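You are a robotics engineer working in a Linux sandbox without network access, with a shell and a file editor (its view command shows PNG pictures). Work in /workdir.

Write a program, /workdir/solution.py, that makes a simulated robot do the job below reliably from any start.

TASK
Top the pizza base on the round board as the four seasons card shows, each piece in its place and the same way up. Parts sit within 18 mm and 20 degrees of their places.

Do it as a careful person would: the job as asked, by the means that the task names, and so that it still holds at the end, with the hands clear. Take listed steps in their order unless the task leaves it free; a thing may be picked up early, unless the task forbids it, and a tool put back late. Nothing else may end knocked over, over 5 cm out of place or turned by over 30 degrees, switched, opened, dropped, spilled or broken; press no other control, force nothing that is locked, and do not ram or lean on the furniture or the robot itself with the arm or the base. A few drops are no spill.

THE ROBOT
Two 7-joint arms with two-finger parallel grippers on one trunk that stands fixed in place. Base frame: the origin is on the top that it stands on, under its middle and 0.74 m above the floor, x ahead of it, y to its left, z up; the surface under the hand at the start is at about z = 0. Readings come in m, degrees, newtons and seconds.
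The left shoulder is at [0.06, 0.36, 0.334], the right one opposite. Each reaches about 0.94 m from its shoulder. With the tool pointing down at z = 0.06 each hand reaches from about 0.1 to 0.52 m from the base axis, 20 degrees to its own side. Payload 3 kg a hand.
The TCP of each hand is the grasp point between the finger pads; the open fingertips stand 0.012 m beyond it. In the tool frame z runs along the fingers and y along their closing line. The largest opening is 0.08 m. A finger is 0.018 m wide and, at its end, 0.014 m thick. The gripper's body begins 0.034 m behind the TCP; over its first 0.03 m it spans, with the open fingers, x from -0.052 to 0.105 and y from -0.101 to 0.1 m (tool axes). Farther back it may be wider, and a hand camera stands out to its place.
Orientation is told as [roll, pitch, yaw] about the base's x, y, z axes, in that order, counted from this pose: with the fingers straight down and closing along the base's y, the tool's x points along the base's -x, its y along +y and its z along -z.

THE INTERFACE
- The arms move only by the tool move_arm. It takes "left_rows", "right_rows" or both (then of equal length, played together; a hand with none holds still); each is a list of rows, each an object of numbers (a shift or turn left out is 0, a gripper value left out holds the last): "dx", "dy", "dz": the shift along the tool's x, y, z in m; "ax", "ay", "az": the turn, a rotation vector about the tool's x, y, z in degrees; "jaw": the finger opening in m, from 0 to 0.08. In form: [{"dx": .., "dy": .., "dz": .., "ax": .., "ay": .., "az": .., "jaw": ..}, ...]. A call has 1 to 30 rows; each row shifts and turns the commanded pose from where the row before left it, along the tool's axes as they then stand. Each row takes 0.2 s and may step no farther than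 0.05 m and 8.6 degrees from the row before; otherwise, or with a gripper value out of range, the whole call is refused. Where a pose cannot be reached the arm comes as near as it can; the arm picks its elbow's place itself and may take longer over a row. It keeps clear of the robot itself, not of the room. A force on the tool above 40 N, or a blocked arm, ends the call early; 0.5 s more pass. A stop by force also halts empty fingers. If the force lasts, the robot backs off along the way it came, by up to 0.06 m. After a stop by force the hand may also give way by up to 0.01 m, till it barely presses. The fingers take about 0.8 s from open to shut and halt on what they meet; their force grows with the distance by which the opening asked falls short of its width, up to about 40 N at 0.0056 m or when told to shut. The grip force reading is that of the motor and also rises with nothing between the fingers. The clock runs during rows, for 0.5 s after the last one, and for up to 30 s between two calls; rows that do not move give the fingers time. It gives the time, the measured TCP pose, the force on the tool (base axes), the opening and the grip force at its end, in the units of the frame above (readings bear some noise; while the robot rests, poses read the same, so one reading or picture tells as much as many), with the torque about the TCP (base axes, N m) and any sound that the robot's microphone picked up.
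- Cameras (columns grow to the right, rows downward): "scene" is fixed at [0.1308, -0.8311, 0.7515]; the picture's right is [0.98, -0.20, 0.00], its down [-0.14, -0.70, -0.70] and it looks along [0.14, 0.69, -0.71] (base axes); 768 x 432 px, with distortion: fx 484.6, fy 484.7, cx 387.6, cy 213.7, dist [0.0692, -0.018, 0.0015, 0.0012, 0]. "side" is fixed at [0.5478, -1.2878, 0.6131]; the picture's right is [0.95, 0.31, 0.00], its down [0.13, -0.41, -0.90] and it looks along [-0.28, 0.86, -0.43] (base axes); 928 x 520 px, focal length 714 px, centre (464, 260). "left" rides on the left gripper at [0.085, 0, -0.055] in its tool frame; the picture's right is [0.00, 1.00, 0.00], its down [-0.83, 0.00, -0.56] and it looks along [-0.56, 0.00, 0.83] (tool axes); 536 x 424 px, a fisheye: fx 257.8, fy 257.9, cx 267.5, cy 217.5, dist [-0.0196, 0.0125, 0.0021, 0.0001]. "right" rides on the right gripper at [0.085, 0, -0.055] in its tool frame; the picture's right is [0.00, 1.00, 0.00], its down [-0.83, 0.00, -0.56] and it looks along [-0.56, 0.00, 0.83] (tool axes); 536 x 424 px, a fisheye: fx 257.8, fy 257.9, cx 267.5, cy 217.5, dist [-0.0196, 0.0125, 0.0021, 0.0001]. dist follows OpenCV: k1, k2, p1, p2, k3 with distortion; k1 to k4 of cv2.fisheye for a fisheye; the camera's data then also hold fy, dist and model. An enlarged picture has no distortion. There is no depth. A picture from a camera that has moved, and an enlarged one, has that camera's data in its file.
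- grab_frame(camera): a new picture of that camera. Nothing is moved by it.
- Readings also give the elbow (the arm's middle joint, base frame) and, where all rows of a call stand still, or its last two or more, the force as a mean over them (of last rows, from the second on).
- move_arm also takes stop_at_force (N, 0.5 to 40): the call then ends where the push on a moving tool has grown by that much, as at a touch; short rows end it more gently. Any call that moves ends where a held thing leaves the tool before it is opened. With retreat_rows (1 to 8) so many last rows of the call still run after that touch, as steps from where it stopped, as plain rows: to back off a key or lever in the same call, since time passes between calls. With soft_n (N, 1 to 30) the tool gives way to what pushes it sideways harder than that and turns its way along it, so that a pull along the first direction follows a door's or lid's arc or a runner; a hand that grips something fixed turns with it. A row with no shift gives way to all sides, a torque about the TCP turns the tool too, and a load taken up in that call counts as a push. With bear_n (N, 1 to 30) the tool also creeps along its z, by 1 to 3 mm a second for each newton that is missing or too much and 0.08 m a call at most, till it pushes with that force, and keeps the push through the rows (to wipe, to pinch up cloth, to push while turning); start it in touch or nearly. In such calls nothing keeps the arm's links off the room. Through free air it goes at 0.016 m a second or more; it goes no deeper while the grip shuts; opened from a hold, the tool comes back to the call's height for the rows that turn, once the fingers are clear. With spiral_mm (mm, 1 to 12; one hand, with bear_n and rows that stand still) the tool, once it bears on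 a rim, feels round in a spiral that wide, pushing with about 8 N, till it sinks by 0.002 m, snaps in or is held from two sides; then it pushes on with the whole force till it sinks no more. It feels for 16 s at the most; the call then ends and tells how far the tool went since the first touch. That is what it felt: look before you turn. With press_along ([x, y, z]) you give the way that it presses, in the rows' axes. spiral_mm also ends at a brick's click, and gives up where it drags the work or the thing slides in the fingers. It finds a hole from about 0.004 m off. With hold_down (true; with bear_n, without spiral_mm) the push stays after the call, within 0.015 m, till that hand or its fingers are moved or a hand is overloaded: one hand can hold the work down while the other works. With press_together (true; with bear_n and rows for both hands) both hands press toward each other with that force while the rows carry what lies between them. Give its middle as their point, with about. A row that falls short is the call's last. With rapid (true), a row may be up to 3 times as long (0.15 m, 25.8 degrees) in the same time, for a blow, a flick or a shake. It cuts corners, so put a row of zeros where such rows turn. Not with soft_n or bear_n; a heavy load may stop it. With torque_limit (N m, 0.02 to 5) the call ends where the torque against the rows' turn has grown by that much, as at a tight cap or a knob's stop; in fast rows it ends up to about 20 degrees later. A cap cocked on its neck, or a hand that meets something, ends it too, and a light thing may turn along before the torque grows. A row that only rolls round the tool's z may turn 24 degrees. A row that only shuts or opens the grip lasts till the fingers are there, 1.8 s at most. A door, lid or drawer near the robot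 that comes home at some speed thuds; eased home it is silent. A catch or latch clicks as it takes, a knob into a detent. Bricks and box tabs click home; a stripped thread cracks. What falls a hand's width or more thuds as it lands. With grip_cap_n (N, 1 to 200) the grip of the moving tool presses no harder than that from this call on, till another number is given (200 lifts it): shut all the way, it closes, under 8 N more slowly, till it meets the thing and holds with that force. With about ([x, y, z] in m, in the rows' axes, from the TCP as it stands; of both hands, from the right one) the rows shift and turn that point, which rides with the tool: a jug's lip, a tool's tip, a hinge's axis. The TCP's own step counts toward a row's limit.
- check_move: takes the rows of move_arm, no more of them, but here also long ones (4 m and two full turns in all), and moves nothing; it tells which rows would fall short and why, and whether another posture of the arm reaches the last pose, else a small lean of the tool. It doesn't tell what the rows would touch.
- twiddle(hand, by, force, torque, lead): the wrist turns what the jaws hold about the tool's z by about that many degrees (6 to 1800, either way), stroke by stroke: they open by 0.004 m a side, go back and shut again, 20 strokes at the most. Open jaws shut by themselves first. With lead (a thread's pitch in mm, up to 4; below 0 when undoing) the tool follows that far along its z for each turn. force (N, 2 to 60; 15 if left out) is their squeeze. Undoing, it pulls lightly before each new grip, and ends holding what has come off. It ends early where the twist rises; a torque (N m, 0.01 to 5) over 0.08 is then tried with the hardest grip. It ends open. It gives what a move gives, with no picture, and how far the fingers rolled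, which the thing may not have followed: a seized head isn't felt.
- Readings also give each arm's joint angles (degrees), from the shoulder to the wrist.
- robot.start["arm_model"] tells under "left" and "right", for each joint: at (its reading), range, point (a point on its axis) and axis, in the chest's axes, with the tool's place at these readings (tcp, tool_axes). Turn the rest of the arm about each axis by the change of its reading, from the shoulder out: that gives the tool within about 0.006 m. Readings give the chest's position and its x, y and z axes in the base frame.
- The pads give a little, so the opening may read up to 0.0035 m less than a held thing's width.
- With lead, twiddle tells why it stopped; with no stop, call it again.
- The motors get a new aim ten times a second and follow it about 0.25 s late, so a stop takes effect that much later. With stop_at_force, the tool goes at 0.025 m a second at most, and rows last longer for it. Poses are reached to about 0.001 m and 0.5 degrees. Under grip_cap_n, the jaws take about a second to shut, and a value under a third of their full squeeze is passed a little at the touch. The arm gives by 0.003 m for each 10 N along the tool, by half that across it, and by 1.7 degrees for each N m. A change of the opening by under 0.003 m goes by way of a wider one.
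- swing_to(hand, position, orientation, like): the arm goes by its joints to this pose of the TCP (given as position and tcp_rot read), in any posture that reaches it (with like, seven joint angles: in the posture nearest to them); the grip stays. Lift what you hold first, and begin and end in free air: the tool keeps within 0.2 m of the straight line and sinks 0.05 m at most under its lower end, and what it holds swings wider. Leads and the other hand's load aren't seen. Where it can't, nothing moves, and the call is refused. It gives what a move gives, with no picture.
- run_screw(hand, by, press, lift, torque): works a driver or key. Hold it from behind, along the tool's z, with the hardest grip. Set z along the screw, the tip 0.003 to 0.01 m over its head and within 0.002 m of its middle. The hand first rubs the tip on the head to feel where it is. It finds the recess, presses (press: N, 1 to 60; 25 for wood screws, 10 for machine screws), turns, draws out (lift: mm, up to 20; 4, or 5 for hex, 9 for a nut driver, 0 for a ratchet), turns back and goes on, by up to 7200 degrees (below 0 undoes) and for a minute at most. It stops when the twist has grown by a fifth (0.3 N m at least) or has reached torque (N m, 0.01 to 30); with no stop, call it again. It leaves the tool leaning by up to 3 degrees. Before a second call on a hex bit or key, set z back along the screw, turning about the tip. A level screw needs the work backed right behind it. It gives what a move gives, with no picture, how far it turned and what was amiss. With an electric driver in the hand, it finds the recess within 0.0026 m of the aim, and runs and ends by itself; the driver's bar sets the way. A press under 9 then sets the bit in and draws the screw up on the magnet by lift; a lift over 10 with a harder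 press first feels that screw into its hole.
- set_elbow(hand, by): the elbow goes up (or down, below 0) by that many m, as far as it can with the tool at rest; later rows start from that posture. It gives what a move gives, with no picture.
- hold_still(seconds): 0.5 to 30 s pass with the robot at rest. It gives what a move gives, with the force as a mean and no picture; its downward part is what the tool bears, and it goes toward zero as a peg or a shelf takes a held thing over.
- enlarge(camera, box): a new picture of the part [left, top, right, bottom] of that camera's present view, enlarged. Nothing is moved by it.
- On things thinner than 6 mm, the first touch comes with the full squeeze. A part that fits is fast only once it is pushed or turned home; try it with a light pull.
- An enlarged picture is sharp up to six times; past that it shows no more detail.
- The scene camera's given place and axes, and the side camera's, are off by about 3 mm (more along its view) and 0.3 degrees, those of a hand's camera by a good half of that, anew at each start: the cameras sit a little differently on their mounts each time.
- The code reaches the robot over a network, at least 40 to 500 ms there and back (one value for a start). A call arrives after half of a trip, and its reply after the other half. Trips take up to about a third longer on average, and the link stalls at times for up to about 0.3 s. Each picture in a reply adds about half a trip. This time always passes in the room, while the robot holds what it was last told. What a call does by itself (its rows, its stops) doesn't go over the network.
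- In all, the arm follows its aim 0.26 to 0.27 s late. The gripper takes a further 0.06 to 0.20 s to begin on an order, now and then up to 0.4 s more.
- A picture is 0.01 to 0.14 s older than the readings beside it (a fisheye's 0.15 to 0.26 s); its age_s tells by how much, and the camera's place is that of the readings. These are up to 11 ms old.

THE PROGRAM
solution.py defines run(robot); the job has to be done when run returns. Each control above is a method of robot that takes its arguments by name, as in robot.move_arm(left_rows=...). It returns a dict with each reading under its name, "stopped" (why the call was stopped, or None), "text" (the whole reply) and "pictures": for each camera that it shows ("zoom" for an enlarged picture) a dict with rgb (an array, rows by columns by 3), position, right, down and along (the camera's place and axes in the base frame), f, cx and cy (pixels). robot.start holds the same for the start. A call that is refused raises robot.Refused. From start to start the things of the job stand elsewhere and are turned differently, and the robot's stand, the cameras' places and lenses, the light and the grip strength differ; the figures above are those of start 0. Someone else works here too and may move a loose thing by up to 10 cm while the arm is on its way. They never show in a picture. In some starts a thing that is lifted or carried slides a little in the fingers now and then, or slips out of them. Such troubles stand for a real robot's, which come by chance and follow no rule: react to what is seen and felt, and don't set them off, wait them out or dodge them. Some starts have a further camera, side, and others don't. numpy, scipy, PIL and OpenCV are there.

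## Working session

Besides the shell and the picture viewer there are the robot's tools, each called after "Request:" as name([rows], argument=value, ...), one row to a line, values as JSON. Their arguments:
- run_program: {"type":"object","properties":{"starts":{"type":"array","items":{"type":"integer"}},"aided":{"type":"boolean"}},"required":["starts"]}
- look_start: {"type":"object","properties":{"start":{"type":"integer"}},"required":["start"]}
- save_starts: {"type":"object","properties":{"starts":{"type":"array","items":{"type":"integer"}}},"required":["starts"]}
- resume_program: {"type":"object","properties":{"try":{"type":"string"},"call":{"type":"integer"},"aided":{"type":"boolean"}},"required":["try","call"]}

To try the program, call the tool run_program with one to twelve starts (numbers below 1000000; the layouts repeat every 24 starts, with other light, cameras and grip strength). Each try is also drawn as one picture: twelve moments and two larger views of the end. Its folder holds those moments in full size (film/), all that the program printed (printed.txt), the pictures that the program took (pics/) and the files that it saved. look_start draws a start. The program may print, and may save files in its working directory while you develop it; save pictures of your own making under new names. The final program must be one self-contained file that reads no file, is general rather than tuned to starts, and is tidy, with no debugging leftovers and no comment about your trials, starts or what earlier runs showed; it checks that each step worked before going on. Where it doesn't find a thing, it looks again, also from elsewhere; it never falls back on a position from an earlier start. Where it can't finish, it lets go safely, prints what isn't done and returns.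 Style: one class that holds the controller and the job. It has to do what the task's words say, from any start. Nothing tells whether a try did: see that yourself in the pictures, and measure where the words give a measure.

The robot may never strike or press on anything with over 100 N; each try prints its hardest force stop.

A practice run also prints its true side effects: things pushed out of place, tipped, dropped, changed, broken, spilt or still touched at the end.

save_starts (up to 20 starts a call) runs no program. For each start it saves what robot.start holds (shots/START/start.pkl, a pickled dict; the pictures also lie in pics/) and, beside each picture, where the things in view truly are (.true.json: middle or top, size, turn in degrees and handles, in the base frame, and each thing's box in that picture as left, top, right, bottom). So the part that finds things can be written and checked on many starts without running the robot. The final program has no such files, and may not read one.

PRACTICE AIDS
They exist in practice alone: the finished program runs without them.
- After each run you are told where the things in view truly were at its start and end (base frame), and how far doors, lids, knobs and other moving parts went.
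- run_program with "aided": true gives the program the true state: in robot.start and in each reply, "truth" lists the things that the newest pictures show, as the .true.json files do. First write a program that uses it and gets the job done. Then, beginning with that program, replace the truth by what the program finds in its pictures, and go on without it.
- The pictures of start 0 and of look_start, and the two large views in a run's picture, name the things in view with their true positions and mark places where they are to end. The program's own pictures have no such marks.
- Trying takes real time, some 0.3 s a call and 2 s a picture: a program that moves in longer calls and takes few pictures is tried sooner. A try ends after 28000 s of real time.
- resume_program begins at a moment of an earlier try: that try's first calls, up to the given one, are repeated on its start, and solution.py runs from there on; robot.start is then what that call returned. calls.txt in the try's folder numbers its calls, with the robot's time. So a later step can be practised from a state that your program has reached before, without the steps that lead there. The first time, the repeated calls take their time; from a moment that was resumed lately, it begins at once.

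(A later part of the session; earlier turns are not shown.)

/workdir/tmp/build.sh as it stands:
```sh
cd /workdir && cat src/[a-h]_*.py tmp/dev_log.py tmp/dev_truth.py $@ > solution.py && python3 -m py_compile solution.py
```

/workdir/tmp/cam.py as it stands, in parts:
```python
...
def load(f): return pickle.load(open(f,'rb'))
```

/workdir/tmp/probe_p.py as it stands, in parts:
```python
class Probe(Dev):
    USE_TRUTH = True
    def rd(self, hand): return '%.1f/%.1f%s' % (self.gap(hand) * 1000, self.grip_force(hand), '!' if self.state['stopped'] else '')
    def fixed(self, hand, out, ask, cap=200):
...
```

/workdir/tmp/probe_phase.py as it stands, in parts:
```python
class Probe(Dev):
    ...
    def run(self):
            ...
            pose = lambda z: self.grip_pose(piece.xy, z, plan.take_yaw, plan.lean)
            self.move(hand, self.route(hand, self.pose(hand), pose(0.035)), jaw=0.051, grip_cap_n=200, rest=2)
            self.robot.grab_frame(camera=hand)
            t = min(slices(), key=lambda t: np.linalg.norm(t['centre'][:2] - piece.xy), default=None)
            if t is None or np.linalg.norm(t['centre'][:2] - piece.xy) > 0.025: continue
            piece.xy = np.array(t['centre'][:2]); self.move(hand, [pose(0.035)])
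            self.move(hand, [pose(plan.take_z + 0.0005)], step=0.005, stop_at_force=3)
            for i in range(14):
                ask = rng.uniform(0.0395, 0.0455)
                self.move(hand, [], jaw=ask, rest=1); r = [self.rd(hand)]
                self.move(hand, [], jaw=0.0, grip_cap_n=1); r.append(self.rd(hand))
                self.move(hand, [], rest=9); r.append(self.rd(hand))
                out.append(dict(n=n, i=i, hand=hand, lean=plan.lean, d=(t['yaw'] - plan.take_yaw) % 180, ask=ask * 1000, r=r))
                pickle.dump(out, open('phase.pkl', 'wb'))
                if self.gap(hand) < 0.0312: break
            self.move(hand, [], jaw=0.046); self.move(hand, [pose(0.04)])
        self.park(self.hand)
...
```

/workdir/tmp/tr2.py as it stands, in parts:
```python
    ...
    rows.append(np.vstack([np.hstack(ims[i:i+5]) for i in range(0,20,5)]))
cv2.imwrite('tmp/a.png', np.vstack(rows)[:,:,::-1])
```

Request:
run_program(starts=[300,301,302,303,304,305,306,311], aided=true)

```text
start 300: the program ran to its end; ended at 242 s after 127 calls; force stops 0; side effects: none; picture: runs/059_start300/film.png
truly, at the start (base frame, m): mozzarella slice middle [0.249, -0.457, 0.015], turned -89.0 degrees; sausage slice middle [0.315, -0.456, 0.014], turned -52.0 degrees; sausage slice middle [0.381, -0.455, 0.014], turned -15.0 degrees; sausage slice middle [0.447, -0.453, 0.014], turned 22.0 degrees; mozzarella slice middle [0.226, 0.095, 0.015], turned -32.0 degrees; black olive middle [0.292, 0.093, 0.017], turned 5.0 degrees; black olive middle [0.358, 0.091, 0.017], turned 42.0 degrees; black olive middle [0.424, 0.088, 0.017], turned 79.0 degrees; mozzarella slice middle [0.221, 0.031, 0.015], turned 28.0 degrees; mushroom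 cap middle [0.287, 0.029, 0.016], turned 65.0 degrees; mushroom cap middle [0.353, 0.027, 0.016], turned 102.0 degrees; mushroom cap middle [0.419, 0.025, 0.016], turned 139.0 degrees; mozzarella slice middle [0.25, -0.393, 0.015], turned 91.0 degrees; tomato half middle [0.316, -0.392, 0.016], turned 128.0 degrees; tomato half middle [0.382, -0.391, 0.016], turned 165.0 degrees; tomato half middle [0.448, -0.389, 0.016], turned -158.0 degrees
truly, at the end (base frame, m): mozzarella slice middle [0.249, -0.457, 0.015], turned -90.0 degrees; sausage slice middle [0.315, -0.456, 0.014], turned -52.0 degrees; sausage slice middle [0.381, -0.455, 0.014], turned -15.0 degrees; sausage slice middle [0.447, -0.453, 0.014], turned 22.0 degrees; mozzarella slice middle [0.226, 0.095, 0.015], turned -28.0 degrees; black olive middle [0.292, 0.093, 0.017], turned 5.0 degrees; black olive middle [0.358, 0.091, 0.017], turned 42.0 degrees; black olive middle [0.424, 0.088, 0.017], turned 79.0 degrees; mozzarella slice middle [0.221, 0.031, 0.015], turned 28.0 degrees; mushroom cap middle [0.287, 0.029, 0.016], turned 65.0 degrees; mushroom cap middle [0.353, 0.027, 0.016], turned 102.0 degrees; mushroom cap middle [0.419, 0.024, 0.016], turned 139.0 degrees; mozzarella slice middle [0.251, -0.394, 0.015], turned 93.0 degrees; tomato half middle [0.316, -0.392, 0.016], turned 128.0 degrees; tomato half middle [0.382, -0.391, 0.016], turned 165.0 degrees; tomato half middle [0.448, -0.389, 0.016], turned -158.0 degrees

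start 301: the program ran to its end; ended at 338 s after 196 calls; force stops 0; side effects: seasons mozzarella1 broken; picture: runs/059_start301/film.png
truly, at the start (base frame, m): mozzarella slice middle [0.268, -0.465, 0.015], turned -89.0 degrees; sausage slice middle [0.334, -0.464, 0.014], turned -52.0 degrees; sausage slice middle [0.4, -0.463, 0.014], turned -15.0 degrees; sausage slice middle [0.466, -0.463, 0.014], turned 22.0 degrees; mozzarella slice middle [0.279, 0.104, 0.015], turned -29.0 degrees; black olive middle [0.345, 0.105, 0.017], turned 8.0 degrees; black olive middle [0.411, 0.107, 0.017], turned 45.0 degrees; black olive middle [0.477, 0.109, 0.017], turned 82.0 degrees; mozzarella slice middle [0.278, 0.04, 0.015], turned 31.0 degrees; mushroom cap middle [0.344, 0.041, 0.016], turned 68.0 degrees; mushroom cap middle [0.41, 0.043, 0.016], turned 105.0 degrees; mushroom cap middle [0.476, 0.045, 0.016], turned 142.0 degrees; mozzarella slice middle [0.27, -0.401, 0.015], turned 91.0 degrees; tomato half middle [0.336, -0.4, 0.016], turned 128.0 degrees; tomato half middle [0.402, -0.399, 0.016], turned 165.0 degrees; tomato half middle [0.468, -0.399, 0.016], turned -158.0 degrees
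truly, at the end (base frame, m): mozzarella slice middle [0.268, -0.467, 0.015], turned -89.0 degrees; sausage slice middle [0.334, -0.463, 0.014], turned -53.0 degrees; sausage slice middle [0.4, -0.462, 0.014], turned -16.0 degrees; sausage slice middle [0.466, -0.462, 0.014], turned 21.0 degrees; mozzarella slice middle [0.279, 0.104, 0.015], turned -30.0 degrees; black olive middle [0.345, 0.105, 0.017], turned 8.0 degrees; black olive middle [0.411, 0.107, 0.017], turned 45.0 degrees; black olive middle [0.477, 0.109, 0.017], turned 82.0 degrees; mozzarella slice middle [0.278, 0.04, 0.015], turned 34.0 degrees; mushroom cap middle [0.344, 0.041, 0.016], turned 68.0 degrees; mushroom cap middle [0.41, 0.043, 0.016], turned 105.0 degrees; mushroom cap middle [0.476, 0.045, 0.016], turned 142.0 degrees; mozzarella slice middle [0.272, -0.4, 0.015], turned 93.0 degrees; tomato half middle [0.337, -0.399, 0.016], turned 127.0 degrees; tomato half middle [0.403, -0.399, 0.016], turned 164.0 degrees; tomato half middle [0.469, -0.398, 0.016], turned -159.0 degrees

start 302: the program ran to its end; ended at 310 s after 187 calls; force stops 0; side effects: none; picture: runs/059_start302/film.png
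truly, at the start (base frame, m): mozzarella slice middle [0.24, -0.459, 0.015], turned -98.0 degrees; sausage slice middle [0.306, -0.468, 0.014], turned -61.0 degrees; sausage slice middle [0.371, -0.476, 0.014], turned -24.0 degrees; sausage slice middle [0.436, -0.485, 0.014], turned 13.0 degrees; mozzarella slice middle [0.215, 0.104, 0.015], turned -35.0 degrees; black olive middle [0.281, 0.098, 0.017], turned 2.0 degrees; black olive middle [0.346, 0.092, 0.017], turned 39.0 degrees; black olive middle [0.412, 0.086, 0.017], turned 76.0 degrees; mozzarella slice middle [0.206, 0.041, 0.015], turned 25.0 degrees; mushroom cap middle [0.272, 0.035, 0.016], turned 62.0 degrees; mushroom cap middle [0.338, 0.029, 0.016], turned 99.0 degrees; mushroom cap middle [0.403, 0.023, 0.016], turned 136.0 degrees; mozzarella slice middle [0.252, -0.396, 0.015], turned 82.0 degrees; tomato half middle [0.317, -0.405, 0.016], turned 119.0 degrees; tomato half middle [0.383, -0.413, 0.016], turned 156.0 degrees; tomato half middle [0.448, -0.422, 0.016], turned -167.0 degrees
truly, at the end (base frame, m): mozzarella slice middle [0.241, -0.46, 0.015], turned -99.0 degrees; sausage slice middle [0.306, -0.468, 0.014], turned -61.0 degrees; sausage slice middle [0.371, -0.477, 0.014], turned -24.0 degrees; sausage slice middle [0.436, -0.485, 0.014], turned 13.0 degrees; mozzarella slice middle [0.215, 0.103, 0.015], turned -36.0 degrees; black olive middle [0.281, 0.098, 0.017], turned 2.0 degrees; black olive middle [0.346, 0.092, 0.017], turned 39.0 degrees; black olive middle [0.412, 0.086, 0.017], turned 76.0 degrees; mozzarella slice middle [0.207, 0.04, 0.015], turned 27.0 degrees; mushroom cap middle [0.272, 0.035, 0.016], turned 62.0 degrees; mushroom cap middle [0.338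, 0.029, 0.016], turned 99.0 degrees; mushroom cap middle [0.403, 0.023, 0.016], turned 136.0 degrees; mozzarella slice middle [0.253, -0.397, 0.015], turned 80.0 degrees; tomato half middle [0.317, -0.405, 0.016], turned 119.0 degrees; tomato half middle [0.383, -0.414, 0.016], turned 156.0 degrees; tomato half middle [0.448, -0.422, 0.016], turned -167.0 degrees

start 303: the program ran to its end; ended at 265 s after 146 calls; force stops 0; side effects: seasons mozzarella3 broken; picture: runs/059_start303/film.png
truly, at the start (base frame, m): mozzarella slice middle [0.243, -0.457, 0.015], turned -97.0 degrees; sausage slice middle [0.309, -0.465, 0.014], turned -60.0 degrees; sausage slice middle [0.374, -0.472, 0.014], turned -23.0 degrees; sausage slice middle [0.44, -0.48, 0.014], turned 14.0 degrees; mozzarella slice middle [0.26, 0.104, 0.015], turned -31.0 degrees; black olive middle [0.326, 0.102, 0.017], turned 6.0 degrees; black olive middle [0.392, 0.101, 0.017], turned 43.0 degrees; black olive middle [0.458, 0.099, 0.017], turned 80.0 degrees; mozzarella slice middle [0.256, 0.04, 0.015], turned 29.0 degrees; mushroom cap middle [0.322, 0.038, 0.016], turned 66.0 degrees; mushroom cap middle [0.388, 0.037, 0.016], turned 103.0 degrees; mushroom cap middle [0.454, 0.035, 0.016], turned 140.0 degrees; mozzarella slice middle [0.254, -0.394, 0.015], turned 83.0 degrees; tomato half middle [0.319, -0.402, 0.016], turned 120.0 degrees; tomato half middle [0.385, -0.409, 0.016], turned 157.0 degrees; tomato half middle [0.45, -0.417, 0.016], turned -166.0 degrees
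truly, at the end (base frame, m): mozzarella slice middle [0.244, -0.456, 0.015], turned -98.0 degrees; sausage slice middle [0.309, -0.464, 0.014], turned -60.0 degrees; sausage slice middle [0.374, -0.472, 0.014], turned -23.0 degrees; sausage slice middle [0.44, -0.48, 0.014], turned 14.0 degrees; mozzarella slice middle [0.26, 0.104, 0.015], turned -30.0 degrees; black olive middle [0.326, 0.102, 0.017], turned 6.0 degrees; black olive middle [0.392, 0.101, 0.017], turned 43.0 degrees; black olive middle [0.458, 0.099, 0.017], turned 80.0 degrees; mozzarella slice middle [0.256, 0.041, 0.015], turned 29.0 degrees; mushroom cap middle [0.322, 0.038, 0.016], turned 66.0 degrees; mushroom cap middle [0.388, 0.037, 0.016], turned 103.0 degrees; mushroom cap middle [0.454, 0.035, 0.016], turned 140.0 degrees; mozzarella slice middle [0.254, -0.392, 0.015], turned 81.0 degrees; tomato half middle [0.319, -0.401, 0.016], turned 120.0 degrees; tomato half middle [0.385, -0.409, 0.016], turned 157.0 degrees; tomato half middle [0.45, -0.417, 0.016], turned -166.0 degrees

start 304: the program ran to its end; ended at 388 s after 205 calls; force stops 0; side effects: none; picture: runs/059_start304/film.png
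truly, at the start (base frame, m): mozzarella slice middle [0.24, -0.456, 0.015], turned -96.0 degrees; sausage slice middle [0.306, -0.463, 0.014], turned -59.0 degrees; sausage slice middle [0.372, -0.47, 0.014], turned -22.0 degrees; sausage slice middle [0.437, -0.477, 0.014], turned 15.0 degrees; mozzarella slice middle [0.254, 0.114, 0.015], turned -34.0 degrees; black olive middle [0.32, 0.11, 0.017], turned 3.0 degrees; black olive middle [0.386, 0.106, 0.017], turned 40.0 degrees; black olive middle [0.452, 0.102, 0.017], turned 77.0 degrees; mozzarella slice middle [0.247, 0.05, 0.015], turned 26.0 degrees; mushroom cap middle [0.313, 0.046, 0.016], turned 63.0 degrees; mushroom cap middle [0.379, 0.042, 0.016], turned 100.0 degrees; mushroom cap middle [0.445, 0.038, 0.016], turned 137.0 degrees; mozzarella slice middle [0.25, -0.393, 0.015], turned 84.0 degrees; tomato half middle [0.316, -0.4, 0.016], turned 121.0 degrees; tomato half middle [0.381, -0.406, 0.016], turned 158.0 degrees; tomato half middle [0.447, -0.413, 0.016], turned -165.0 degrees
truly, at the end (base frame, m): mozzarella slice middle [0.241, -0.456, 0.015], turned -96.0 degrees; sausage slice middle [0.306, -0.463, 0.014], turned -59.0 degrees; sausage slice middle [0.372, -0.47, 0.014], turned -22.0 degrees; sausage slice middle [0.437, -0.477, 0.014], turned 15.0 degrees; mozzarella slice middle [0.254, 0.114, 0.015], turned -31.0 degrees; black olive middle [0.32, 0.11, 0.017], turned 3.0 degrees; black olive middle [0.386, 0.106, 0.017], turned 40.0 degrees; black olive middle [0.452, 0.102, 0.017], turned 77.0 degrees; mozzarella slice middle [0.248, 0.05, 0.015], turned 27.0 degrees; mushroom cap middle [0.313, 0.046, 0.016], turned 63.0 degrees; mushroom cap middle [0.379, 0.042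, 0.016], turned 100.0 degrees; mushroom cap middle [0.445, 0.038, 0.016], turned 137.0 degrees; mozzarella slice middle [0.25, -0.393, 0.015], turned 83.0 degrees; tomato half middle [0.316, -0.4, 0.016], turned 121.0 degrees; tomato half middle [0.381, -0.407, 0.016], turned 158.0 degrees; tomato half middle [0.447, -0.413, 0.016], turned -165.0 degrees

start 305: the program ran to its end; ended at 303 s after 148 calls; force stops 0; side effects: seasons mozzarella3 broken; picture: runs/059_start305/film.png
truly, at the start (base frame, m): mozzarella slice middle [0.242, -0.465, 0.015], turned -88.0 degrees; sausage slice middle [0.308, -0.463, 0.014], turned -51.0 degrees; sausage slice middle [0.374, -0.461, 0.014], turned -14.0 degrees; sausage slice middle [0.44, -0.459, 0.014], turned 23.0 degrees; mozzarella slice middle [0.19, 0.116, 0.015], turned -33.0 degrees; black olive middle [0.256, 0.112, 0.017], turned 4.0 degrees; black olive middle [0.322, 0.109, 0.017], turned 41.0 degrees; black olive middle [0.388, 0.105, 0.017], turned 78.0 degrees; mozzarella slice middle [0.183, 0.052, 0.015], turned 27.0 degrees; mushroom cap middle [0.249, 0.049, 0.016], turned 64.0 degrees; mushroom cap middle [0.315, 0.045, 0.016], turned 101.0 degrees; mushroom cap middle [0.381, 0.041, 0.016], turned 138.0 degrees; mozzarella slice middle [0.243, -0.401, 0.015], turned 92.0 degrees; tomato half middle [0.309, -0.399, 0.016], turned 129.0 degrees; tomato half middle [0.375, -0.397, 0.016], turned 166.0 degrees; tomato half middle [0.441, -0.395, 0.016], turned -157.0 degrees
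truly, at the end (base frame, m): mozzarella slice middle [0.243, -0.465, 0.015], turned -87.0 degrees; sausage slice middle [0.308, -0.463, 0.014], turned -51.0 degrees; sausage slice middle [0.374, -0.461, 0.014], turned -14.0 degrees; sausage slice middle [0.44, -0.459, 0.014], turned 23.0 degrees; mozzarella slice middle [0.19, 0.116, 0.015], turned -32.0 degrees; black olive middle [0.256, 0.112, 0.017], turned 4.0 degrees; black olive middle [0.322, 0.109, 0.017], turned 41.0 degrees; black olive middle [0.388, 0.105, 0.017], turned 78.0 degrees; mozzarella slice middle [0.183, 0.052, 0.015], turned 26.0 degrees; mushroom cap middle [0.249, 0.049, 0.016], turned 64.0 degrees; mushroom cap middle [0.315, 0.045, 0.016], turned 101.0 degrees; mushroom cap middle [0.381, 0.041, 0.016], turned 138.0 degrees; mozzarella slice middle [0.244, -0.4, 0.015], turned 91.0 degrees; tomato half middle [0.309, -0.399, 0.016], turned 129.0 degrees; tomato half middle [0.375, -0.397, 0.016], turned 166.0 degrees; tomato half middle [0.441, -0.395, 0.016], turned -157.0 degrees

start 306: the program ran to its end; ended at 447 s after 205 calls; force stops 0; side effects: none; picture: runs/059_start306/film.png
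truly, at the start (base frame, m): mozzarella slice middle [0.229, -0.481, 0.015], turned -88.0 degrees; sausage slice middle [0.295, -0.479, 0.014], turned -51.0 degrees; sausage slice middle [0.361, -0.477, 0.014], turned -14.0 degrees; sausage slice middle [0.427, -0.474, 0.014], turned 23.0 degrees; mozzarella slice middle [0.225, 0.114, 0.015], turned -35.0 degrees; black olive middle [0.291, 0.108, 0.017], turned 2.0 degrees; black olive middle [0.356, 0.102, 0.017], turned 39.0 degrees; black olive middle [0.422, 0.096, 0.017], turned 76.0 degrees; mozzarella slice middle [0.216, 0.05, 0.015], turned 25.0 degrees; mushroom cap middle [0.282, 0.044, 0.016], turned 62.0 degrees; mushroom cap middle [0.347, 0.038, 0.016], turned 99.0 degrees; mushroom cap middle [0.413, 0.032, 0.016], turned 136.0 degrees; mozzarella slice middle [0.23, -0.417, 0.015], turned 92.0 degrees; tomato half middle [0.296, -0.415, 0.016], turned 129.0 degrees; tomato half middle [0.362, -0.413, 0.016], turned 166.0 degrees; tomato half middle [0.428, -0.41, 0.016], turned -157.0 degrees
truly, at the end (base frame, m): mozzarella slice middle [0.23, -0.482, 0.015], turned -86.0 degrees; sausage slice middle [0.295, -0.479, 0.014], turned -51.0 degrees; sausage slice middle [0.361, -0.477, 0.014], turned -14.0 degrees; sausage slice middle [0.427, -0.474, 0.014], turned 23.0 degrees; mozzarella slice middle [0.226, 0.117, 0.015], turned -34.0 degrees; black olive middle [0.291, 0.107, 0.017], turned 2.0 degrees; black olive middle [0.356, 0.101, 0.017], turned 39.0 degrees; black olive middle [0.422, 0.096, 0.017], turned 76.0 degrees; mozzarella slice middle [0.216, 0.05, 0.015], turned 25.0 degrees; mushroom cap middle [0.282, 0.044, 0.016], turned 62.0 degrees; mushroom cap middle [0.348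, 0.038, 0.016], turned 99.0 degrees; mushroom cap middle [0.413, 0.032, 0.016], turned 136.0 degrees; mozzarella slice middle [0.231, -0.417, 0.015], turned 92.0 degrees; tomato half middle [0.296, -0.415, 0.016], turned 129.0 degrees; tomato half middle [0.362, -0.413, 0.016], turned 166.0 degrees; tomato half middle [0.428, -0.41, 0.016], turned -157.0 degrees

start 311: the program ran to its end; ended at 302 s after 166 calls; force stops 0; side effects: none; picture: runs/059_start311/film.png
truly, at the start (base frame, m): mozzarella slice middle [0.262, -0.47, 0.015], turned -87.0 degrees; sausage slice middle [0.328, -0.467, 0.014], turned -50.0 degrees; sausage slice middle [0.394, -0.463, 0.014], turned -13.0 degrees; sausage slice middle [0.46, -0.46, 0.014], turned 24.0 degrees; mozzarella slice middle [0.192, 0.087, 0.015], turned -24.0 degrees; black olive middle [0.258, 0.094, 0.017], turned 13.0 degrees; black olive middle [0.324, 0.101, 0.017], turned 50.0 degrees; black olive middle [0.389, 0.107, 0.017], turned 87.0 degrees; mozzarella slice middle [0.196, 0.023, 0.015], turned 36.0 degrees; mushroom cap middle [0.262, 0.03, 0.016], turned 73.0 degrees; mushroom cap middle [0.327, 0.037, 0.016], turned 110.0 degrees; mushroom cap middle [0.393, 0.043, 0.016], turned 147.0 degrees; mozzarella slice middle [0.262, -0.406, 0.015], turned 93.0 degrees; tomato half middle [0.328, -0.403, 0.016], turned 130.0 degrees; tomato half middle [0.393, -0.399, 0.016], turned 167.0 degrees; tomato half middle [0.459, -0.396, 0.016], turned -156.0 degrees
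truly, at the end (base frame, m): mozzarella slice middle [0.262, -0.469, 0.015], turned -84.0 degrees; sausage slice middle [0.328, -0.467, 0.014], turned -50.0 degrees; sausage slice middle [0.394, -0.463, 0.014], turned -13.0 degrees; sausage slice middle [0.46, -0.46, 0.014], turned 24.0 degrees; mozzarella slice middle [0.193, 0.088, 0.015], turned -20.0 degrees; black olive middle [0.258, 0.094, 0.017], turned 13.0 degrees; black olive middle [0.324, 0.101, 0.017], turned 50.0 degrees; black olive middle [0.389, 0.107, 0.017], turned 87.0 degrees; mozzarella slice middle [0.196, 0.023, 0.015], turned 35.0 degrees; mushroom cap middle [0.262, 0.03, 0.016], turned 73.0 degrees; mushroom cap middle [0.327, 0.037, 0.016], turned 110.0 degrees; mushroom cap middle [0.393, 0.043, 0.016], turned 147.0 degrees; mozzarella slice middle [0.261, -0.407, 0.015], turned 94.0 degrees; tomato half middle [0.328, -0.403, 0.016], turned 130.0 degrees; tomato half middle [0.393, -0.399, 0.016], turned 167.0 degrees; tomato half middle [0.459, -0.396, 0.016], turned -156.0 degrees
```

```bash
cd /workdir && cat > tmp/ph1.py <<'EOF'
import pickle, glob, numpy as np, sys
import matplotlib; matplotlib.use('Agg'); import matplotlib.pyplot as plt
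D=[]
for d in sorted(glob.glob('runs/'+sys.argv[1]+'_*')):
    for r in pickle.load(open(d+'/phase.pkl','rb')):
        r['run']=d; D.append(r)
A=np.array([[r['ask'],r['r'][0][1],r['r'][1][0]-r['r'][0][0],r['r'][1][1],r['r'][1][2],r['r'][2][1],r['r'][2][2],r['d'],r['i'],r['n']] for r in D])
print(len(A), 'deep', (A[:,5]<31.2).sum())
fig,ax=plt.subplots(2,2,figsize=(14,9))
ax[0,0].scatter(A[:,1],A[:,5],c=A[:,6],s=14,vmax=3); ax[0,0].set_xlabel('start gap'); ax[0,0].set_ylabel('final gap')
ax[0,1].scatter(A[:,1],A[:,3],c=A[:,4],s=14,vmax=8); ax[0,1].set_ylabel('gap at call end')
ax[1,0].scatter(A[:,3],A[:,5],c=A[:,4],s=14,vmax=8); ax[1,0].set_xlabel('gap at call end'); ax[1,0].set_ylabel('final')
ax[1,1].scatter(A[:,5],A[:,6],c=A[:,9],s=14); ax[1,1].set_xlabel('final gap'); ax[1,1].set_ylabel('F')
plt.tight_layout(); plt.savefig('tmp/a.png',dpi=80)
for r in D:
    if r['r'][2][1]<31.2: print(r['run'][-3:],r['n'],r['i'],'d%d'%r['d'],' '.join('%.1f/%.1f'%x[1:] for x in r['r']), 'dt %.1f'%(r['r'][1][0]-r['r'][0][0]))
EOF
python3 tmp/ph1.py 059
```

```text
Traceback (most recent call last):
  File "/workdir/tmp/ph1.py", line 2, in <module>
    import matplotlib; matplotlib.use('Agg'); import matplotlib.pyplot as plt
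    ^^^^^^^^^^^^^^^^^
ModuleNotFoundError: No module named 'matplotlib'
```

```bash
cd /workdir && cat > tmp/plot.py <<'EOF'
import numpy as np, cv2
def scatter(x,y,c=None,label='',xr=None,yr=None,cmax=None,size=(620,420)):
    W,H=size; im=np.full((H,W,3),255,np.uint8)
    xr=xr or (np.floor(min(x)),np.ceil(max(x))); yr=yr or (np.floor(min(y)),np.ceil(max(y)))
    px=lambda v:int(40+(v-xr[0])/(xr[1]-xr[0])*(W-50)); py=lambda v:int(H-25-(v-yr[0])/(yr[1]-yr[0])*(H-45))
    sx=max(1,int((xr[1]-xr[0])//14)); sy=max(1,int((yr[1]-yr[0])//14))
    for v in range(int(xr[0]),int(xr[1])+1,sx):
        cv2.line(im,(px(v),py(yr[0])),(px(v),py(yr[1])),(225,225,225)); cv2.putText(im,str(v),(px(v)-8,H-8),0,0.4,(0,0,0))
    for v in range(int(yr[0]),int(yr[1])+1,sy):
        cv2.line(im,(px(xr[0]),py(v)),(px(xr[1]),py(v)),(225,225,225)); cv2.putText(im,str(v),(8,py(v)+4),0,0.4,(0,0,0))
    c=np.zeros(len(x)) if c is None else np.clip(np.array(c)/(cmax or max(c)),0,1)
    cols=cv2.applyColorMap((c*255).astype(np.uint8)[:,None],cv2.COLORMAP_JET)[:,0]
    for a,b,k in zip(x,y,cols): cv2.circle(im,(px(a),py(b)),3,k.tolist(),-1)
    cv2.putText(im,label,(45,14),0,0.5,(0,0,0)); return im
def save(ims,path='tmp/a.png',n=2):
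    cv2.imwrite(path,np.vstack([np.hstack(ims[i:i+n]) for i in range(0,len(ims),n)]))
EOF
cat > tmp/ph1.py <<'EOF'
import pickle, glob, numpy as np, sys
from plot import *
D=[]
for d in sorted(glob.glob('runs/'+sys.argv[1]+'_*')):
    for r in pickle.load(open(d+'/phase.pkl','rb')):
        r['run']=d; D.append(r)
A=np.array([[r['ask'],r['r'][0][1],r['r'][1][0]-r['r'][0][0],r['r'][1][1],r['r'][1][2],r['r'][2][1],r['r'][2][2],r['d'],r['i'],r['n']] for r in D])
print(len(A), 'deep', (A[:,5]<31.2).sum())
save([scatter(A[:,1],A[:,5],A[:,6],'final gap vs start gap (colour F)',cmax=3),scatter(A[:,1],A[:,3],A[:,4],'gap at call end vs start gap',cmax=8),
 scatter(A[:,3],A[:,5],A[:,4],'final vs gap at call end (colour F at call end)',cmax=8),scatter(A[:,5],A[:,6],A[:,9],'F vs final gap',yr=(0,6))])
for r in D:
    if r['r'][2][1]<31.2: print(r['run'][-3:],r['n'],r['i'],'d%d'%r['d'],' '.join('%.1f/%.1f'%x[1:] for x in r['r']), 'dt %.1f'%(r['r'][1][0]-r['r'][0][0]))
EOF
python3 tmp/ph1.py 059
```

```text
361 deep 12
300 0 10 d168 41.4/0.0 32.4/7.4 30.7/3.3 dt 1.9
300 1 0 d28 41.7/0.1 36.3/0.7 30.0/9.9 dt 1.5
300 3 3 d119 43.5/0.0 31.2/1.4 31.0/3.1 dt 2.5
301 0 10 d151 41.1/0.0 35.8/0.9 27.2/8.8 dt 1.5
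302 1 7 d29 40.2/0.0 31.9/6.8 29.5/4.7 dt 2.1
303 0 5 d149 42.7/0.1 35.7/1.2 30.8/4.6 dt 1.5
303 1 2 d29 40.8/0.1 32.0/11.6 31.1/4.2 dt 2.1
303 2 12 d83 45.7/0.1 32.3/7.3 27.8/5.7 dt 2.3
305 1 5 d51 41.9/0.1 33.4/2.3 30.2/4.0 dt 2.2
305 2 2 d104 44.7/0.0 29.5/9.6 27.2/5.5 dt 2.6
311 0 11 d176 43.3/0.1 29.6/17.1 29.9/4.6 dt 2.7
311 1 2 d68 43.0/0.0 35.6/0.3 31.0/3.5 dt 1.7
```

View /workdir/tmp/a.png

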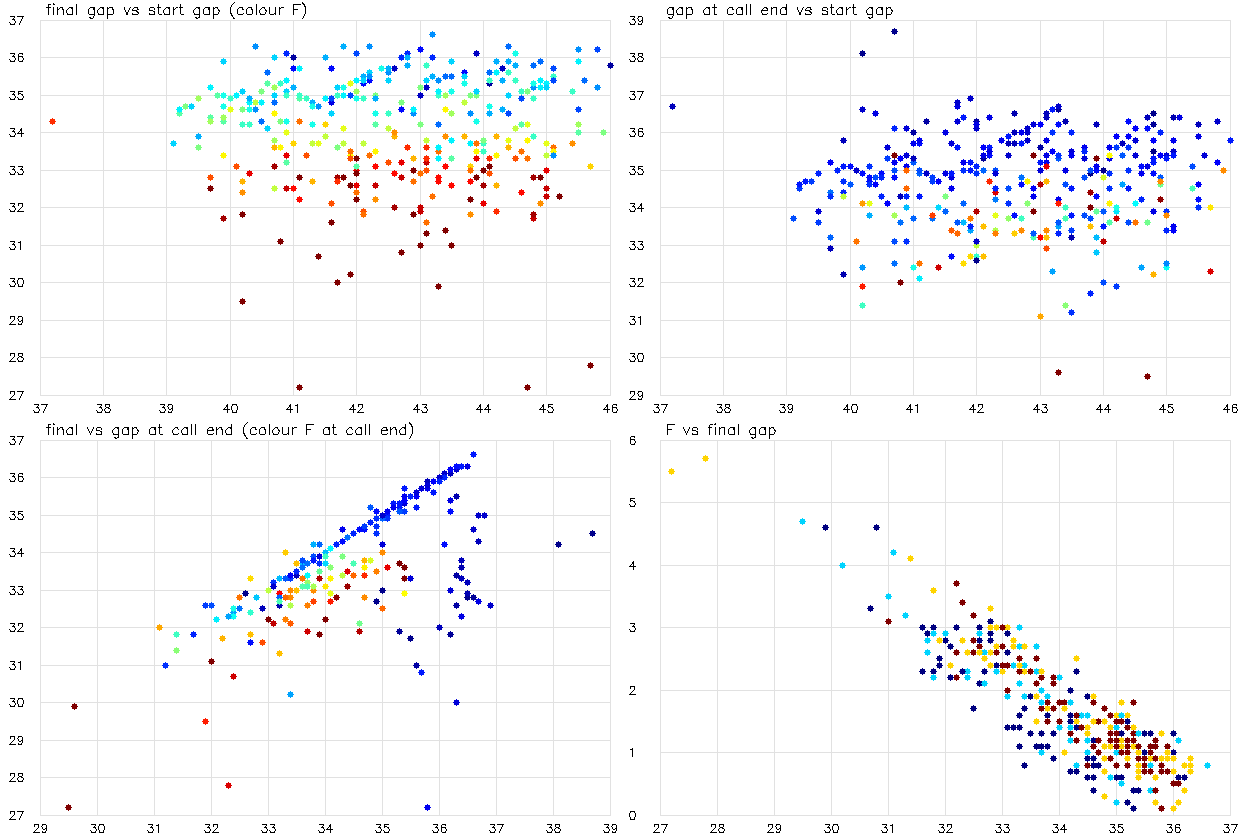

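```bash
cd /workdir && cat tmp/mstat.py; grep -h "slipped" runs/04[3-5]*/printed.txt runs/054*/printed.txt | sort | uniq -c; f=$(grep -l "mozzarella slipped" runs/045*/printed.txt | head -3); for p in $f; do d=$(dirname $p); echo $d; grep -n -B6 -A3 "gap=0.04[23]. g=0.[0-3].*left the tool" $d/log.txt | sed -E 's/ rot=.* F=/ F=/; s/ q=\[[^]]*\]//' | cut -c1-220 | head -24; done
```

```text
import glob,re,sys,numpy as np
rows=[]
for f in sorted(sum((glob.glob('runs/%s/log.txt'%a) for a in sys.argv[1:]),[])):
    L=open(f).read().split('\n')
    for i,l in enumerate(L):
        if 'PLAN mozzarella' in l:
            p=l.split(); lean=float(p[p.index('lean')+1])
            cl=[];after=[];slip=False;z=None
            for m in L[i+1:i+45]:
                if 'let_go' in m or 'PLAN' in m: break
                if 'RECOVER' in m: slip='slipped' in m; break
                g=re.search(r'gap=(\S+) g=(\S+)',m)
                if not g: continue
                v=(float(g[1])*1000,float(g[2]))
                if 'move<shut' in m:
                    if 'cap' in m: cl.append(v); z=float(re.search(r'pos=\[.*, (.*?)\]',m)[1])
                elif cl: after.append(v)
            if cl and after: rows.append((f[5:-8],p[2],lean,z,cl,after,slip))
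for hand in('left','right'):
  for lo,hi in((0,0),(6,18),(24,40)):
    R=[r for r in rows if r[1]==hand and lo<=r[2]<=hi]
    if not R: continue
    ok=[r for r in R if not r[6]]
    print(hand,lo,hi,'picks',len(R),'closures',sum(len(r[4]) for r in R),'slips',len(R)-len(ok))
    print('   ',' '.join('%.1f/%.1f'%v for v in sorted(min(r[5]) for r in ok)))
print()
S=sorted(rows,key=lambda r:(r[4][-1][1]>2.6,-r[4][-1][0]))
print(' | '.join('%.1f/%.1f>%s%s'%(*r[4][-1],','.join('%.1f'%a[0] for k,a in enumerate(r[5]) if k==0 or abs(a[0]-r[5][k-1][0])>0.6),' SLIP' if r[6] else '') for r in S))
      1 Setback the tomato slipped from the fingers
     21 Setback: the mozzarella slipped from the fingers.
     17 Setback: the mushroom slipped from the fingers.
     14 Setback: the olive slipped from the fingers.
     15 Setback: the sausage slipped from the fingers.
     18 Setback: the tomato slipped from the fingers.
runs/045_start242
runs/045_start244
runs/045_start245
```

```bash
cd /workdir && sed -i 's/ask = rng.uniform(0.0395, 0.0455)/ask = rng.uniform(0.0358, 0.0402); self.move(hand, [], jaw=0.045)/' tmp/probe_phase.py && sh tmp/build.sh tmp/probe_phase.py
```

```text
(no output)
```

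Request:
run_program(starts=[300,301,302,303,305,311], aided=true)

```text
start 300: the program ran to its end; ended at 315 s after 169 calls; force stops 0; side effects: none; picture: runs/060_start300/film.png
truly, at the start (base frame, m): mozzarella slice middle [0.249, -0.457, 0.015], turned -89.0 degrees; sausage slice middle [0.315, -0.456, 0.014], turned -52.0 degrees; sausage slice middle [0.381, -0.455, 0.014], turned -15.0 degrees; sausage slice middle [0.447, -0.453, 0.014], turned 22.0 degrees; mozzarella slice middle [0.226, 0.095, 0.015], turned -32.0 degrees; black olive middle [0.292, 0.093, 0.017], turned 5.0 degrees; black olive middle [0.358, 0.091, 0.017], turned 42.0 degrees; black olive middle [0.424, 0.088, 0.017], turned 79.0 degrees; mozzarella slice middle [0.221, 0.031, 0.015], turned 28.0 degrees; mushroom cap middle [0.287, 0.029, 0.016], turned 65.0 degrees; mushroom cap middle [0.353, 0.027, 0.016], turned 102.0 degrees; mushroom cap middle [0.419, 0.025, 0.016], turned 139.0 degrees; mozzarella slice middle [0.25, -0.393, 0.015], turned 91.0 degrees; tomato half middle [0.316, -0.392, 0.016], turned 128.0 degrees; tomato half middle [0.382, -0.391, 0.016], turned 165.0 degrees; tomato half middle [0.448, -0.389, 0.016], turned -158.0 degrees
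truly, at the end (base frame, m): mozzarella slice middle [0.249, -0.457, 0.015], turned -90.0 degrees; sausage slice middle [0.315, -0.456, 0.014], turned -52.0 degrees; sausage slice middle [0.381, -0.455, 0.014], turned -15.0 degrees; sausage slice middle [0.447, -0.453, 0.014], turned 22.0 degrees; mozzarella slice middle [0.226, 0.096, 0.015], turned -27.0 degrees; black olive middle [0.292, 0.093, 0.017], turned 5.0 degrees; black olive middle [0.358, 0.091, 0.017], turned 42.0 degrees; black olive middle [0.424, 0.088, 0.017], turned 79.0 degrees; mozzarella slice middle [0.22, 0.032, 0.015], turned 31.0 degrees; mushroom cap middle [0.287, 0.029, 0.016], turned 65.0 degrees; mushroom cap middle [0.353, 0.027, 0.016], turned 102.0 degrees; mushroom cap middle [0.419, 0.024, 0.016], turned 139.0 degrees; mozzarella slice middle [0.251, -0.394, 0.015], turned 92.0 degrees; tomato half middle [0.316, -0.392, 0.016], turned 128.0 degrees; tomato half middle [0.382, -0.391, 0.016], turned 165.0 degrees; tomato half middle [0.448, -0.389, 0.016], turned -158.0 degrees

start 301: the program ran to its end; ended at 211 s after 133 calls; force stops 0; side effects: seasons mozzarella1 broken; seasons mozzarella2 broken; seasons mozzarella3 broken; picture: runs/060_start301/film.png
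truly, at the start (base frame, m): mozzarella slice middle [0.268, -0.465, 0.015], turned -89.0 degrees; sausage slice middle [0.334, -0.464, 0.014], turned -52.0 degrees; sausage slice middle [0.4, -0.463, 0.014], turned -15.0 degrees; sausage slice middle [0.466, -0.463, 0.014], turned 22.0 degrees; mozzarella slice middle [0.279, 0.104, 0.015], turned -29.0 degrees; black olive middle [0.345, 0.105, 0.017], turned 8.0 degrees; black olive middle [0.411, 0.107, 0.017], turned 45.0 degrees; black olive middle [0.477, 0.109, 0.017], turned 82.0 degrees; mozzarella slice middle [0.278, 0.04, 0.015], turned 31.0 degrees; mushroom cap middle [0.344, 0.041, 0.016], turned 68.0 degrees; mushroom cap middle [0.41, 0.043, 0.016], turned 105.0 degrees; mushroom cap middle [0.476, 0.045, 0.016], turned 142.0 degrees; mozzarella slice middle [0.27, -0.401, 0.015], turned 91.0 degrees; tomato half middle [0.336, -0.4, 0.016], turned 128.0 degrees; tomato half middle [0.402, -0.399, 0.016], turned 165.0 degrees; tomato half middle [0.468, -0.399, 0.016], turned -158.0 degrees
truly, at the end (base frame, m): mozzarella slice middle [0.269, -0.465, 0.015], turned -89.0 degrees; sausage slice middle [0.334, -0.464, 0.014], turned -52.0 degrees; sausage slice middle [0.4, -0.463, 0.014], turned -15.0 degrees; sausage slice middle [0.466, -0.463, 0.014], turned 22.0 degrees; mozzarella slice middle [0.279, 0.104, 0.015], turned -30.0 degrees; black olive middle [0.345, 0.105, 0.017], turned 8.0 degrees; black olive middle [0.411, 0.107, 0.017], turned 45.0 degrees; black olive middle [0.477, 0.109, 0.017], turned 82.0 degrees; mozzarella slice middle [0.278, 0.039, 0.015], turned 30.0 degrees; mushroom cap middle [0.344, 0.041, 0.016], turned 68.0 degrees; mushroom cap middle [0.41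, 0.043, 0.016], turned 105.0 degrees; mushroom cap middle [0.476, 0.045, 0.016], turned 142.0 degrees; mozzarella slice middle [0.271, -0.401, 0.015], turned 93.0 degrees; tomato half middle [0.336, -0.4, 0.016], turned 128.0 degrees; tomato half middle [0.402, -0.399, 0.016], turned 165.0 degrees; tomato half middle [0.468, -0.399, 0.016], turned -158.0 degrees

start 302: the program ran to its end; ended at 182 s after 121 calls; force stops 0; side effects: seasons mozzarella1 broken; picture: runs/060_start302/film.png
truly, at the start (base frame, m): mozzarella slice middle [0.24, -0.459, 0.015], turned -98.0 degrees; sausage slice middle [0.306, -0.468, 0.014], turned -61.0 degrees; sausage slice middle [0.371, -0.476, 0.014], turned -24.0 degrees; sausage slice middle [0.436, -0.485, 0.014], turned 13.0 degrees; mozzarella slice middle [0.215, 0.104, 0.015], turned -35.0 degrees; black olive middle [0.281, 0.098, 0.017], turned 2.0 degrees; black olive middle [0.346, 0.092, 0.017], turned 39.0 degrees; black olive middle [0.412, 0.086, 0.017], turned 76.0 degrees; mozzarella slice middle [0.206, 0.041, 0.015], turned 25.0 degrees; mushroom cap middle [0.272, 0.035, 0.016], turned 62.0 degrees; mushroom cap middle [0.338, 0.029, 0.016], turned 99.0 degrees; mushroom cap middle [0.403, 0.023, 0.016], turned 136.0 degrees; mozzarella slice middle [0.252, -0.396, 0.015], turned 82.0 degrees; tomato half middle [0.317, -0.405, 0.016], turned 119.0 degrees; tomato half middle [0.383, -0.413, 0.016], turned 156.0 degrees; tomato half middle [0.448, -0.422, 0.016], turned -167.0 degrees
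truly, at the end (base frame, m): mozzarella slice middle [0.24, -0.459, 0.015], turned -98.0 degrees; sausage slice middle [0.306, -0.468, 0.014], turned -61.0 degrees; sausage slice middle [0.371, -0.477, 0.014], turned -24.0 degrees; sausage slice middle [0.436, -0.485, 0.014], turned 13.0 degrees; mozzarella slice middle [0.215, 0.103, 0.015], turned -36.0 degrees; black olive middle [0.281, 0.098, 0.017], turned 2.0 degrees; black olive middle [0.346, 0.092, 0.017], turned 39.0 degrees; black olive middle [0.412, 0.086, 0.017], turned 76.0 degrees; mozzarella slice middle [0.206, 0.041, 0.015], turned 26.0 degrees; mushroom cap middle [0.272, 0.035, 0.016], turned 62.0 degrees; mushroom cap middle [0.338, 0.029, 0.016], turned 99.0 degrees; mushroom cap middle [0.403, 0.023, 0.016], turned 136.0 degrees; mozzarella slice middle [0.253, -0.396, 0.015], turned 80.0 degrees; tomato half middle [0.317, -0.405, 0.016], turned 119.0 degrees; tomato half middle [0.383, -0.414, 0.016], turned 156.0 degrees; tomato half middle [0.448, -0.422, 0.016], turned -167.0 degrees

start 303: the program ran to its end; ended at 259 s after 150 calls; force stops 0; side effects: seasons mozzarella2 broken; picture: runs/060_start303/film.png
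truly, at the start (base frame, m): mozzarella slice middle [0.243, -0.457, 0.015], turned -97.0 degrees; sausage slice middle [0.309, -0.465, 0.014], turned -60.0 degrees; sausage slice middle [0.374, -0.472, 0.014], turned -23.0 degrees; sausage slice middle [0.44, -0.48, 0.014], turned 14.0 degrees; mozzarella slice middle [0.26, 0.104, 0.015], turned -31.0 degrees; black olive middle [0.326, 0.102, 0.017], turned 6.0 degrees; black olive middle [0.392, 0.101, 0.017], turned 43.0 degrees; black olive middle [0.458, 0.099, 0.017], turned 80.0 degrees; mozzarella slice middle [0.256, 0.04, 0.015], turned 29.0 degrees; mushroom cap middle [0.322, 0.038, 0.016], turned 66.0 degrees; mushroom cap middle [0.388, 0.037, 0.016], turned 103.0 degrees; mushroom cap middle [0.454, 0.035, 0.016], turned 140.0 degrees; mozzarella slice middle [0.254, -0.394, 0.015], turned 83.0 degrees; tomato half middle [0.319, -0.402, 0.016], turned 120.0 degrees; tomato half middle [0.385, -0.409, 0.016], turned 157.0 degrees; tomato half middle [0.45, -0.417, 0.016], turned -166.0 degrees
truly, at the end (base frame, m): mozzarella slice middle [0.244, -0.458, 0.015], turned -98.0 degrees; sausage slice middle [0.309, -0.465, 0.014], turned -60.0 degrees; sausage slice middle [0.374, -0.472, 0.014], turned -23.0 degrees; sausage slice middle [0.44, -0.48, 0.014], turned 14.0 degrees; mozzarella slice middle [0.26, 0.104, 0.015], turned -31.0 degrees; black olive middle [0.326, 0.102, 0.017], turned 6.0 degrees; black olive middle [0.392, 0.101, 0.017], turned 43.0 degrees; black olive middle [0.458, 0.099, 0.017], turned 80.0 degrees; mozzarella slice middle [0.255, 0.041, 0.015], turned 31.0 degrees; mushroom cap middle [0.322, 0.038, 0.016], turned 66.0 degrees; mushroom cap middle [0.388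, 0.037, 0.016], turned 103.0 degrees; mushroom cap middle [0.454, 0.035, 0.016], turned 140.0 degrees; mozzarella slice middle [0.254, -0.393, 0.015], turned 81.0 degrees; tomato half middle [0.319, -0.402, 0.016], turned 120.0 degrees; tomato half middle [0.385, -0.409, 0.016], turned 157.0 degrees; tomato half middle [0.45, -0.417, 0.016], turned -166.0 degrees

start 305: the program ran to its end; ended at 294 s after 153 calls; force stops 0; side effects: seasons mozzarella2 broken; picture: runs/060_start305/film.png
truly, at the start (base frame, m): mozzarella slice middle [0.242, -0.465, 0.015], turned -88.0 degrees; sausage slice middle [0.308, -0.463, 0.014], turned -51.0 degrees; sausage slice middle [0.374, -0.461, 0.014], turned -14.0 degrees; sausage slice middle [0.44, -0.459, 0.014], turned 23.0 degrees; mozzarella slice middle [0.19, 0.116, 0.015], turned -33.0 degrees; black olive middle [0.256, 0.112, 0.017], turned 4.0 degrees; black olive middle [0.322, 0.109, 0.017], turned 41.0 degrees; black olive middle [0.388, 0.105, 0.017], turned 78.0 degrees; mozzarella slice middle [0.183, 0.052, 0.015], turned 27.0 degrees; mushroom cap middle [0.249, 0.049, 0.016], turned 64.0 degrees; mushroom cap middle [0.315, 0.045, 0.016], turned 101.0 degrees; mushroom cap middle [0.381, 0.041, 0.016], turned 138.0 degrees; mozzarella slice middle [0.243, -0.401, 0.015], turned 92.0 degrees; tomato half middle [0.309, -0.399, 0.016], turned 129.0 degrees; tomato half middle [0.375, -0.397, 0.016], turned 166.0 degrees; tomato half middle [0.441, -0.395, 0.016], turned -157.0 degrees
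truly, at the end (base frame, m): mozzarella slice middle [0.243, -0.464, 0.015], turned -86.0 degrees; sausage slice middle [0.308, -0.463, 0.014], turned -51.0 degrees; sausage slice middle [0.374, -0.461, 0.014], turned -14.0 degrees; sausage slice middle [0.44, -0.459, 0.014], turned 23.0 degrees; mozzarella slice middle [0.19, 0.116, 0.015], turned -32.0 degrees; black olive middle [0.256, 0.112, 0.017], turned 4.0 degrees; black olive middle [0.322, 0.109, 0.017], turned 41.0 degrees; black olive middle [0.388, 0.105, 0.017], turned 78.0 degrees; mozzarella slice middle [0.183, 0.052, 0.015], turned 27.0 degrees; mushroom cap middle [0.249, 0.049, 0.016], turned 64.0 degrees; mushroom cap middle [0.315, 0.045, 0.016], turned 101.0 degrees; mushroom cap middle [0.381, 0.041, 0.016], turned 138.0 degrees; mozzarella slice middle [0.244, -0.401, 0.015], turned 91.0 degrees; tomato half middle [0.309, -0.399, 0.016], turned 129.0 degrees; tomato half middle [0.375, -0.397, 0.016], turned 166.0 degrees; tomato half middle [0.441, -0.395, 0.016], turned -157.0 degrees

start 311: the program ran to its end; ended at 160 s after 97 calls; force stops 0; side effects: seasons mozzarella1 broken; picture: runs/060_start311/film.png
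truly, at the start (base frame, m): mozzarella slice middle [0.262, -0.47, 0.015], turned -87.0 degrees; sausage slice middle [0.328, -0.467, 0.014], turned -50.0 degrees; sausage slice middle [0.394, -0.463, 0.014], turned -13.0 degrees; sausage slice middle [0.46, -0.46, 0.014], turned 24.0 degrees; mozzarella slice middle [0.192, 0.087, 0.015], turned -24.0 degrees; black olive middle [0.258, 0.094, 0.017], turned 13.0 degrees; black olive middle [0.324, 0.101, 0.017], turned 50.0 degrees; black olive middle [0.389, 0.107, 0.017], turned 87.0 degrees; mozzarella slice middle [0.196, 0.023, 0.015], turned 36.0 degrees; mushroom cap middle [0.262, 0.03, 0.016], turned 73.0 degrees; mushroom cap middle [0.327, 0.037, 0.016], turned 110.0 degrees; mushroom cap middle [0.393, 0.043, 0.016], turned 147.0 degrees; mozzarella slice middle [0.262, -0.406, 0.015], turned 93.0 degrees; tomato half middle [0.328, -0.403, 0.016], turned 130.0 degrees; tomato half middle [0.393, -0.399, 0.016], turned 167.0 degrees; tomato half middle [0.459, -0.396, 0.016], turned -156.0 degrees
truly, at the end (base frame, m): mozzarella slice middle [0.262, -0.469, 0.015], turned -87.0 degrees; sausage slice middle [0.328, -0.467, 0.014], turned -50.0 degrees; sausage slice middle [0.394, -0.463, 0.014], turned -13.0 degrees; sausage slice middle [0.46, -0.46, 0.014], turned 24.0 degrees; mozzarella slice middle [0.193, 0.089, 0.015], turned -20.0 degrees; black olive middle [0.258, 0.094, 0.017], turned 13.0 degrees; black olive middle [0.324, 0.101, 0.017], turned 50.0 degrees; black olive middle [0.389, 0.107, 0.017], turned 87.0 degrees; mozzarella slice middle [0.215, 0.047, 0.015], turned 35.0 degrees; mushroom cap middle [0.262, 0.03, 0.016], turned 73.0 degrees; mushroom cap middle [0.327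, 0.037, 0.016], turned 110.0 degrees; mushroom cap middle [0.393, 0.043, 0.016], turned 147.0 degrees; mozzarella slice middle [0.261, -0.407, 0.015], turned 94.0 degrees; tomato half middle [0.328, -0.403, 0.016], turned 130.0 degrees; tomato half middle [0.393, -0.399, 0.016], turned 167.0 degrees; tomato half middle [0.459, -0.396, 0.016], turned -156.0 degrees
```

```bash
cd /workdir && python3 tmp/ph1.py 060
```

```text
151 deep 20
300 0 13 d168 36.9/1.0 32.4/7.1 30.0/4.0 dt 1.7
300 1 13 d28 36.7/0.5 31.5/11.2 31.1/4.0 dt 1.9
300 2 2 d95 36.9/0.2 31.2/7.8 30.6/3.6 dt 1.8
300 3 1 d119 37.6/0.0 31.9/7.5 31.0/3.3 dt 2.1
301 0 1 d151 35.5/0.9 29.8/10.3 28.7/3.9 dt 1.6
301 1 2 d31 39.9/0.0 30.5/14.7 26.1/4.1 dt 1.8
301 2 10 d99 35.9/1.1 29.6/8.0 26.7/4.1 dt 1.8
301 3 7 d91 37.1/0.0 30.7/5.8 30.5/3.8 dt 1.9
302 0 0 d145 36.0/0.6 30.4/13.7 26.3/12.7 dt 1.8
302 1 0 d29 38.4/0.1 30.9/1.5 28.2/1.6 dt 1.8
302 3 4 d86 37.9/0.4 30.6/8.7 29.8/4.8 dt 1.8
303 0 0 d149 37.9/0.0 31.3/1.2 31.0/4.4 dt 1.8
303 1 2 d29 37.6/0.0 29.2/10.7 28.0/4.4 dt 2.0
303 2 9 d83 36.9/1.5 31.6/0.3 30.9/3.6 dt 1.4
305 0 2 d179 42.1/0.0 30.8/4.3 30.7/4.2 dt 2.0
305 1 0 d51 38.7/0.1 36.4/0.6 27.5/13.6 dt 1.2
305 2 10 d104 36.9/0.0 34.0/0.1 31.1/4.3 dt 1.9
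311 0 7 d176 36.6/0.1 31.1/16.8 24.7/14.2 dt 1.9
311 2 3 d93 38.7/0.0 32.8/13.7 31.0/4.5 dt 1.8
311 3 3 d93 36.8/0.6 29.9/8.8 29.1/5.1 dt 1.7
```

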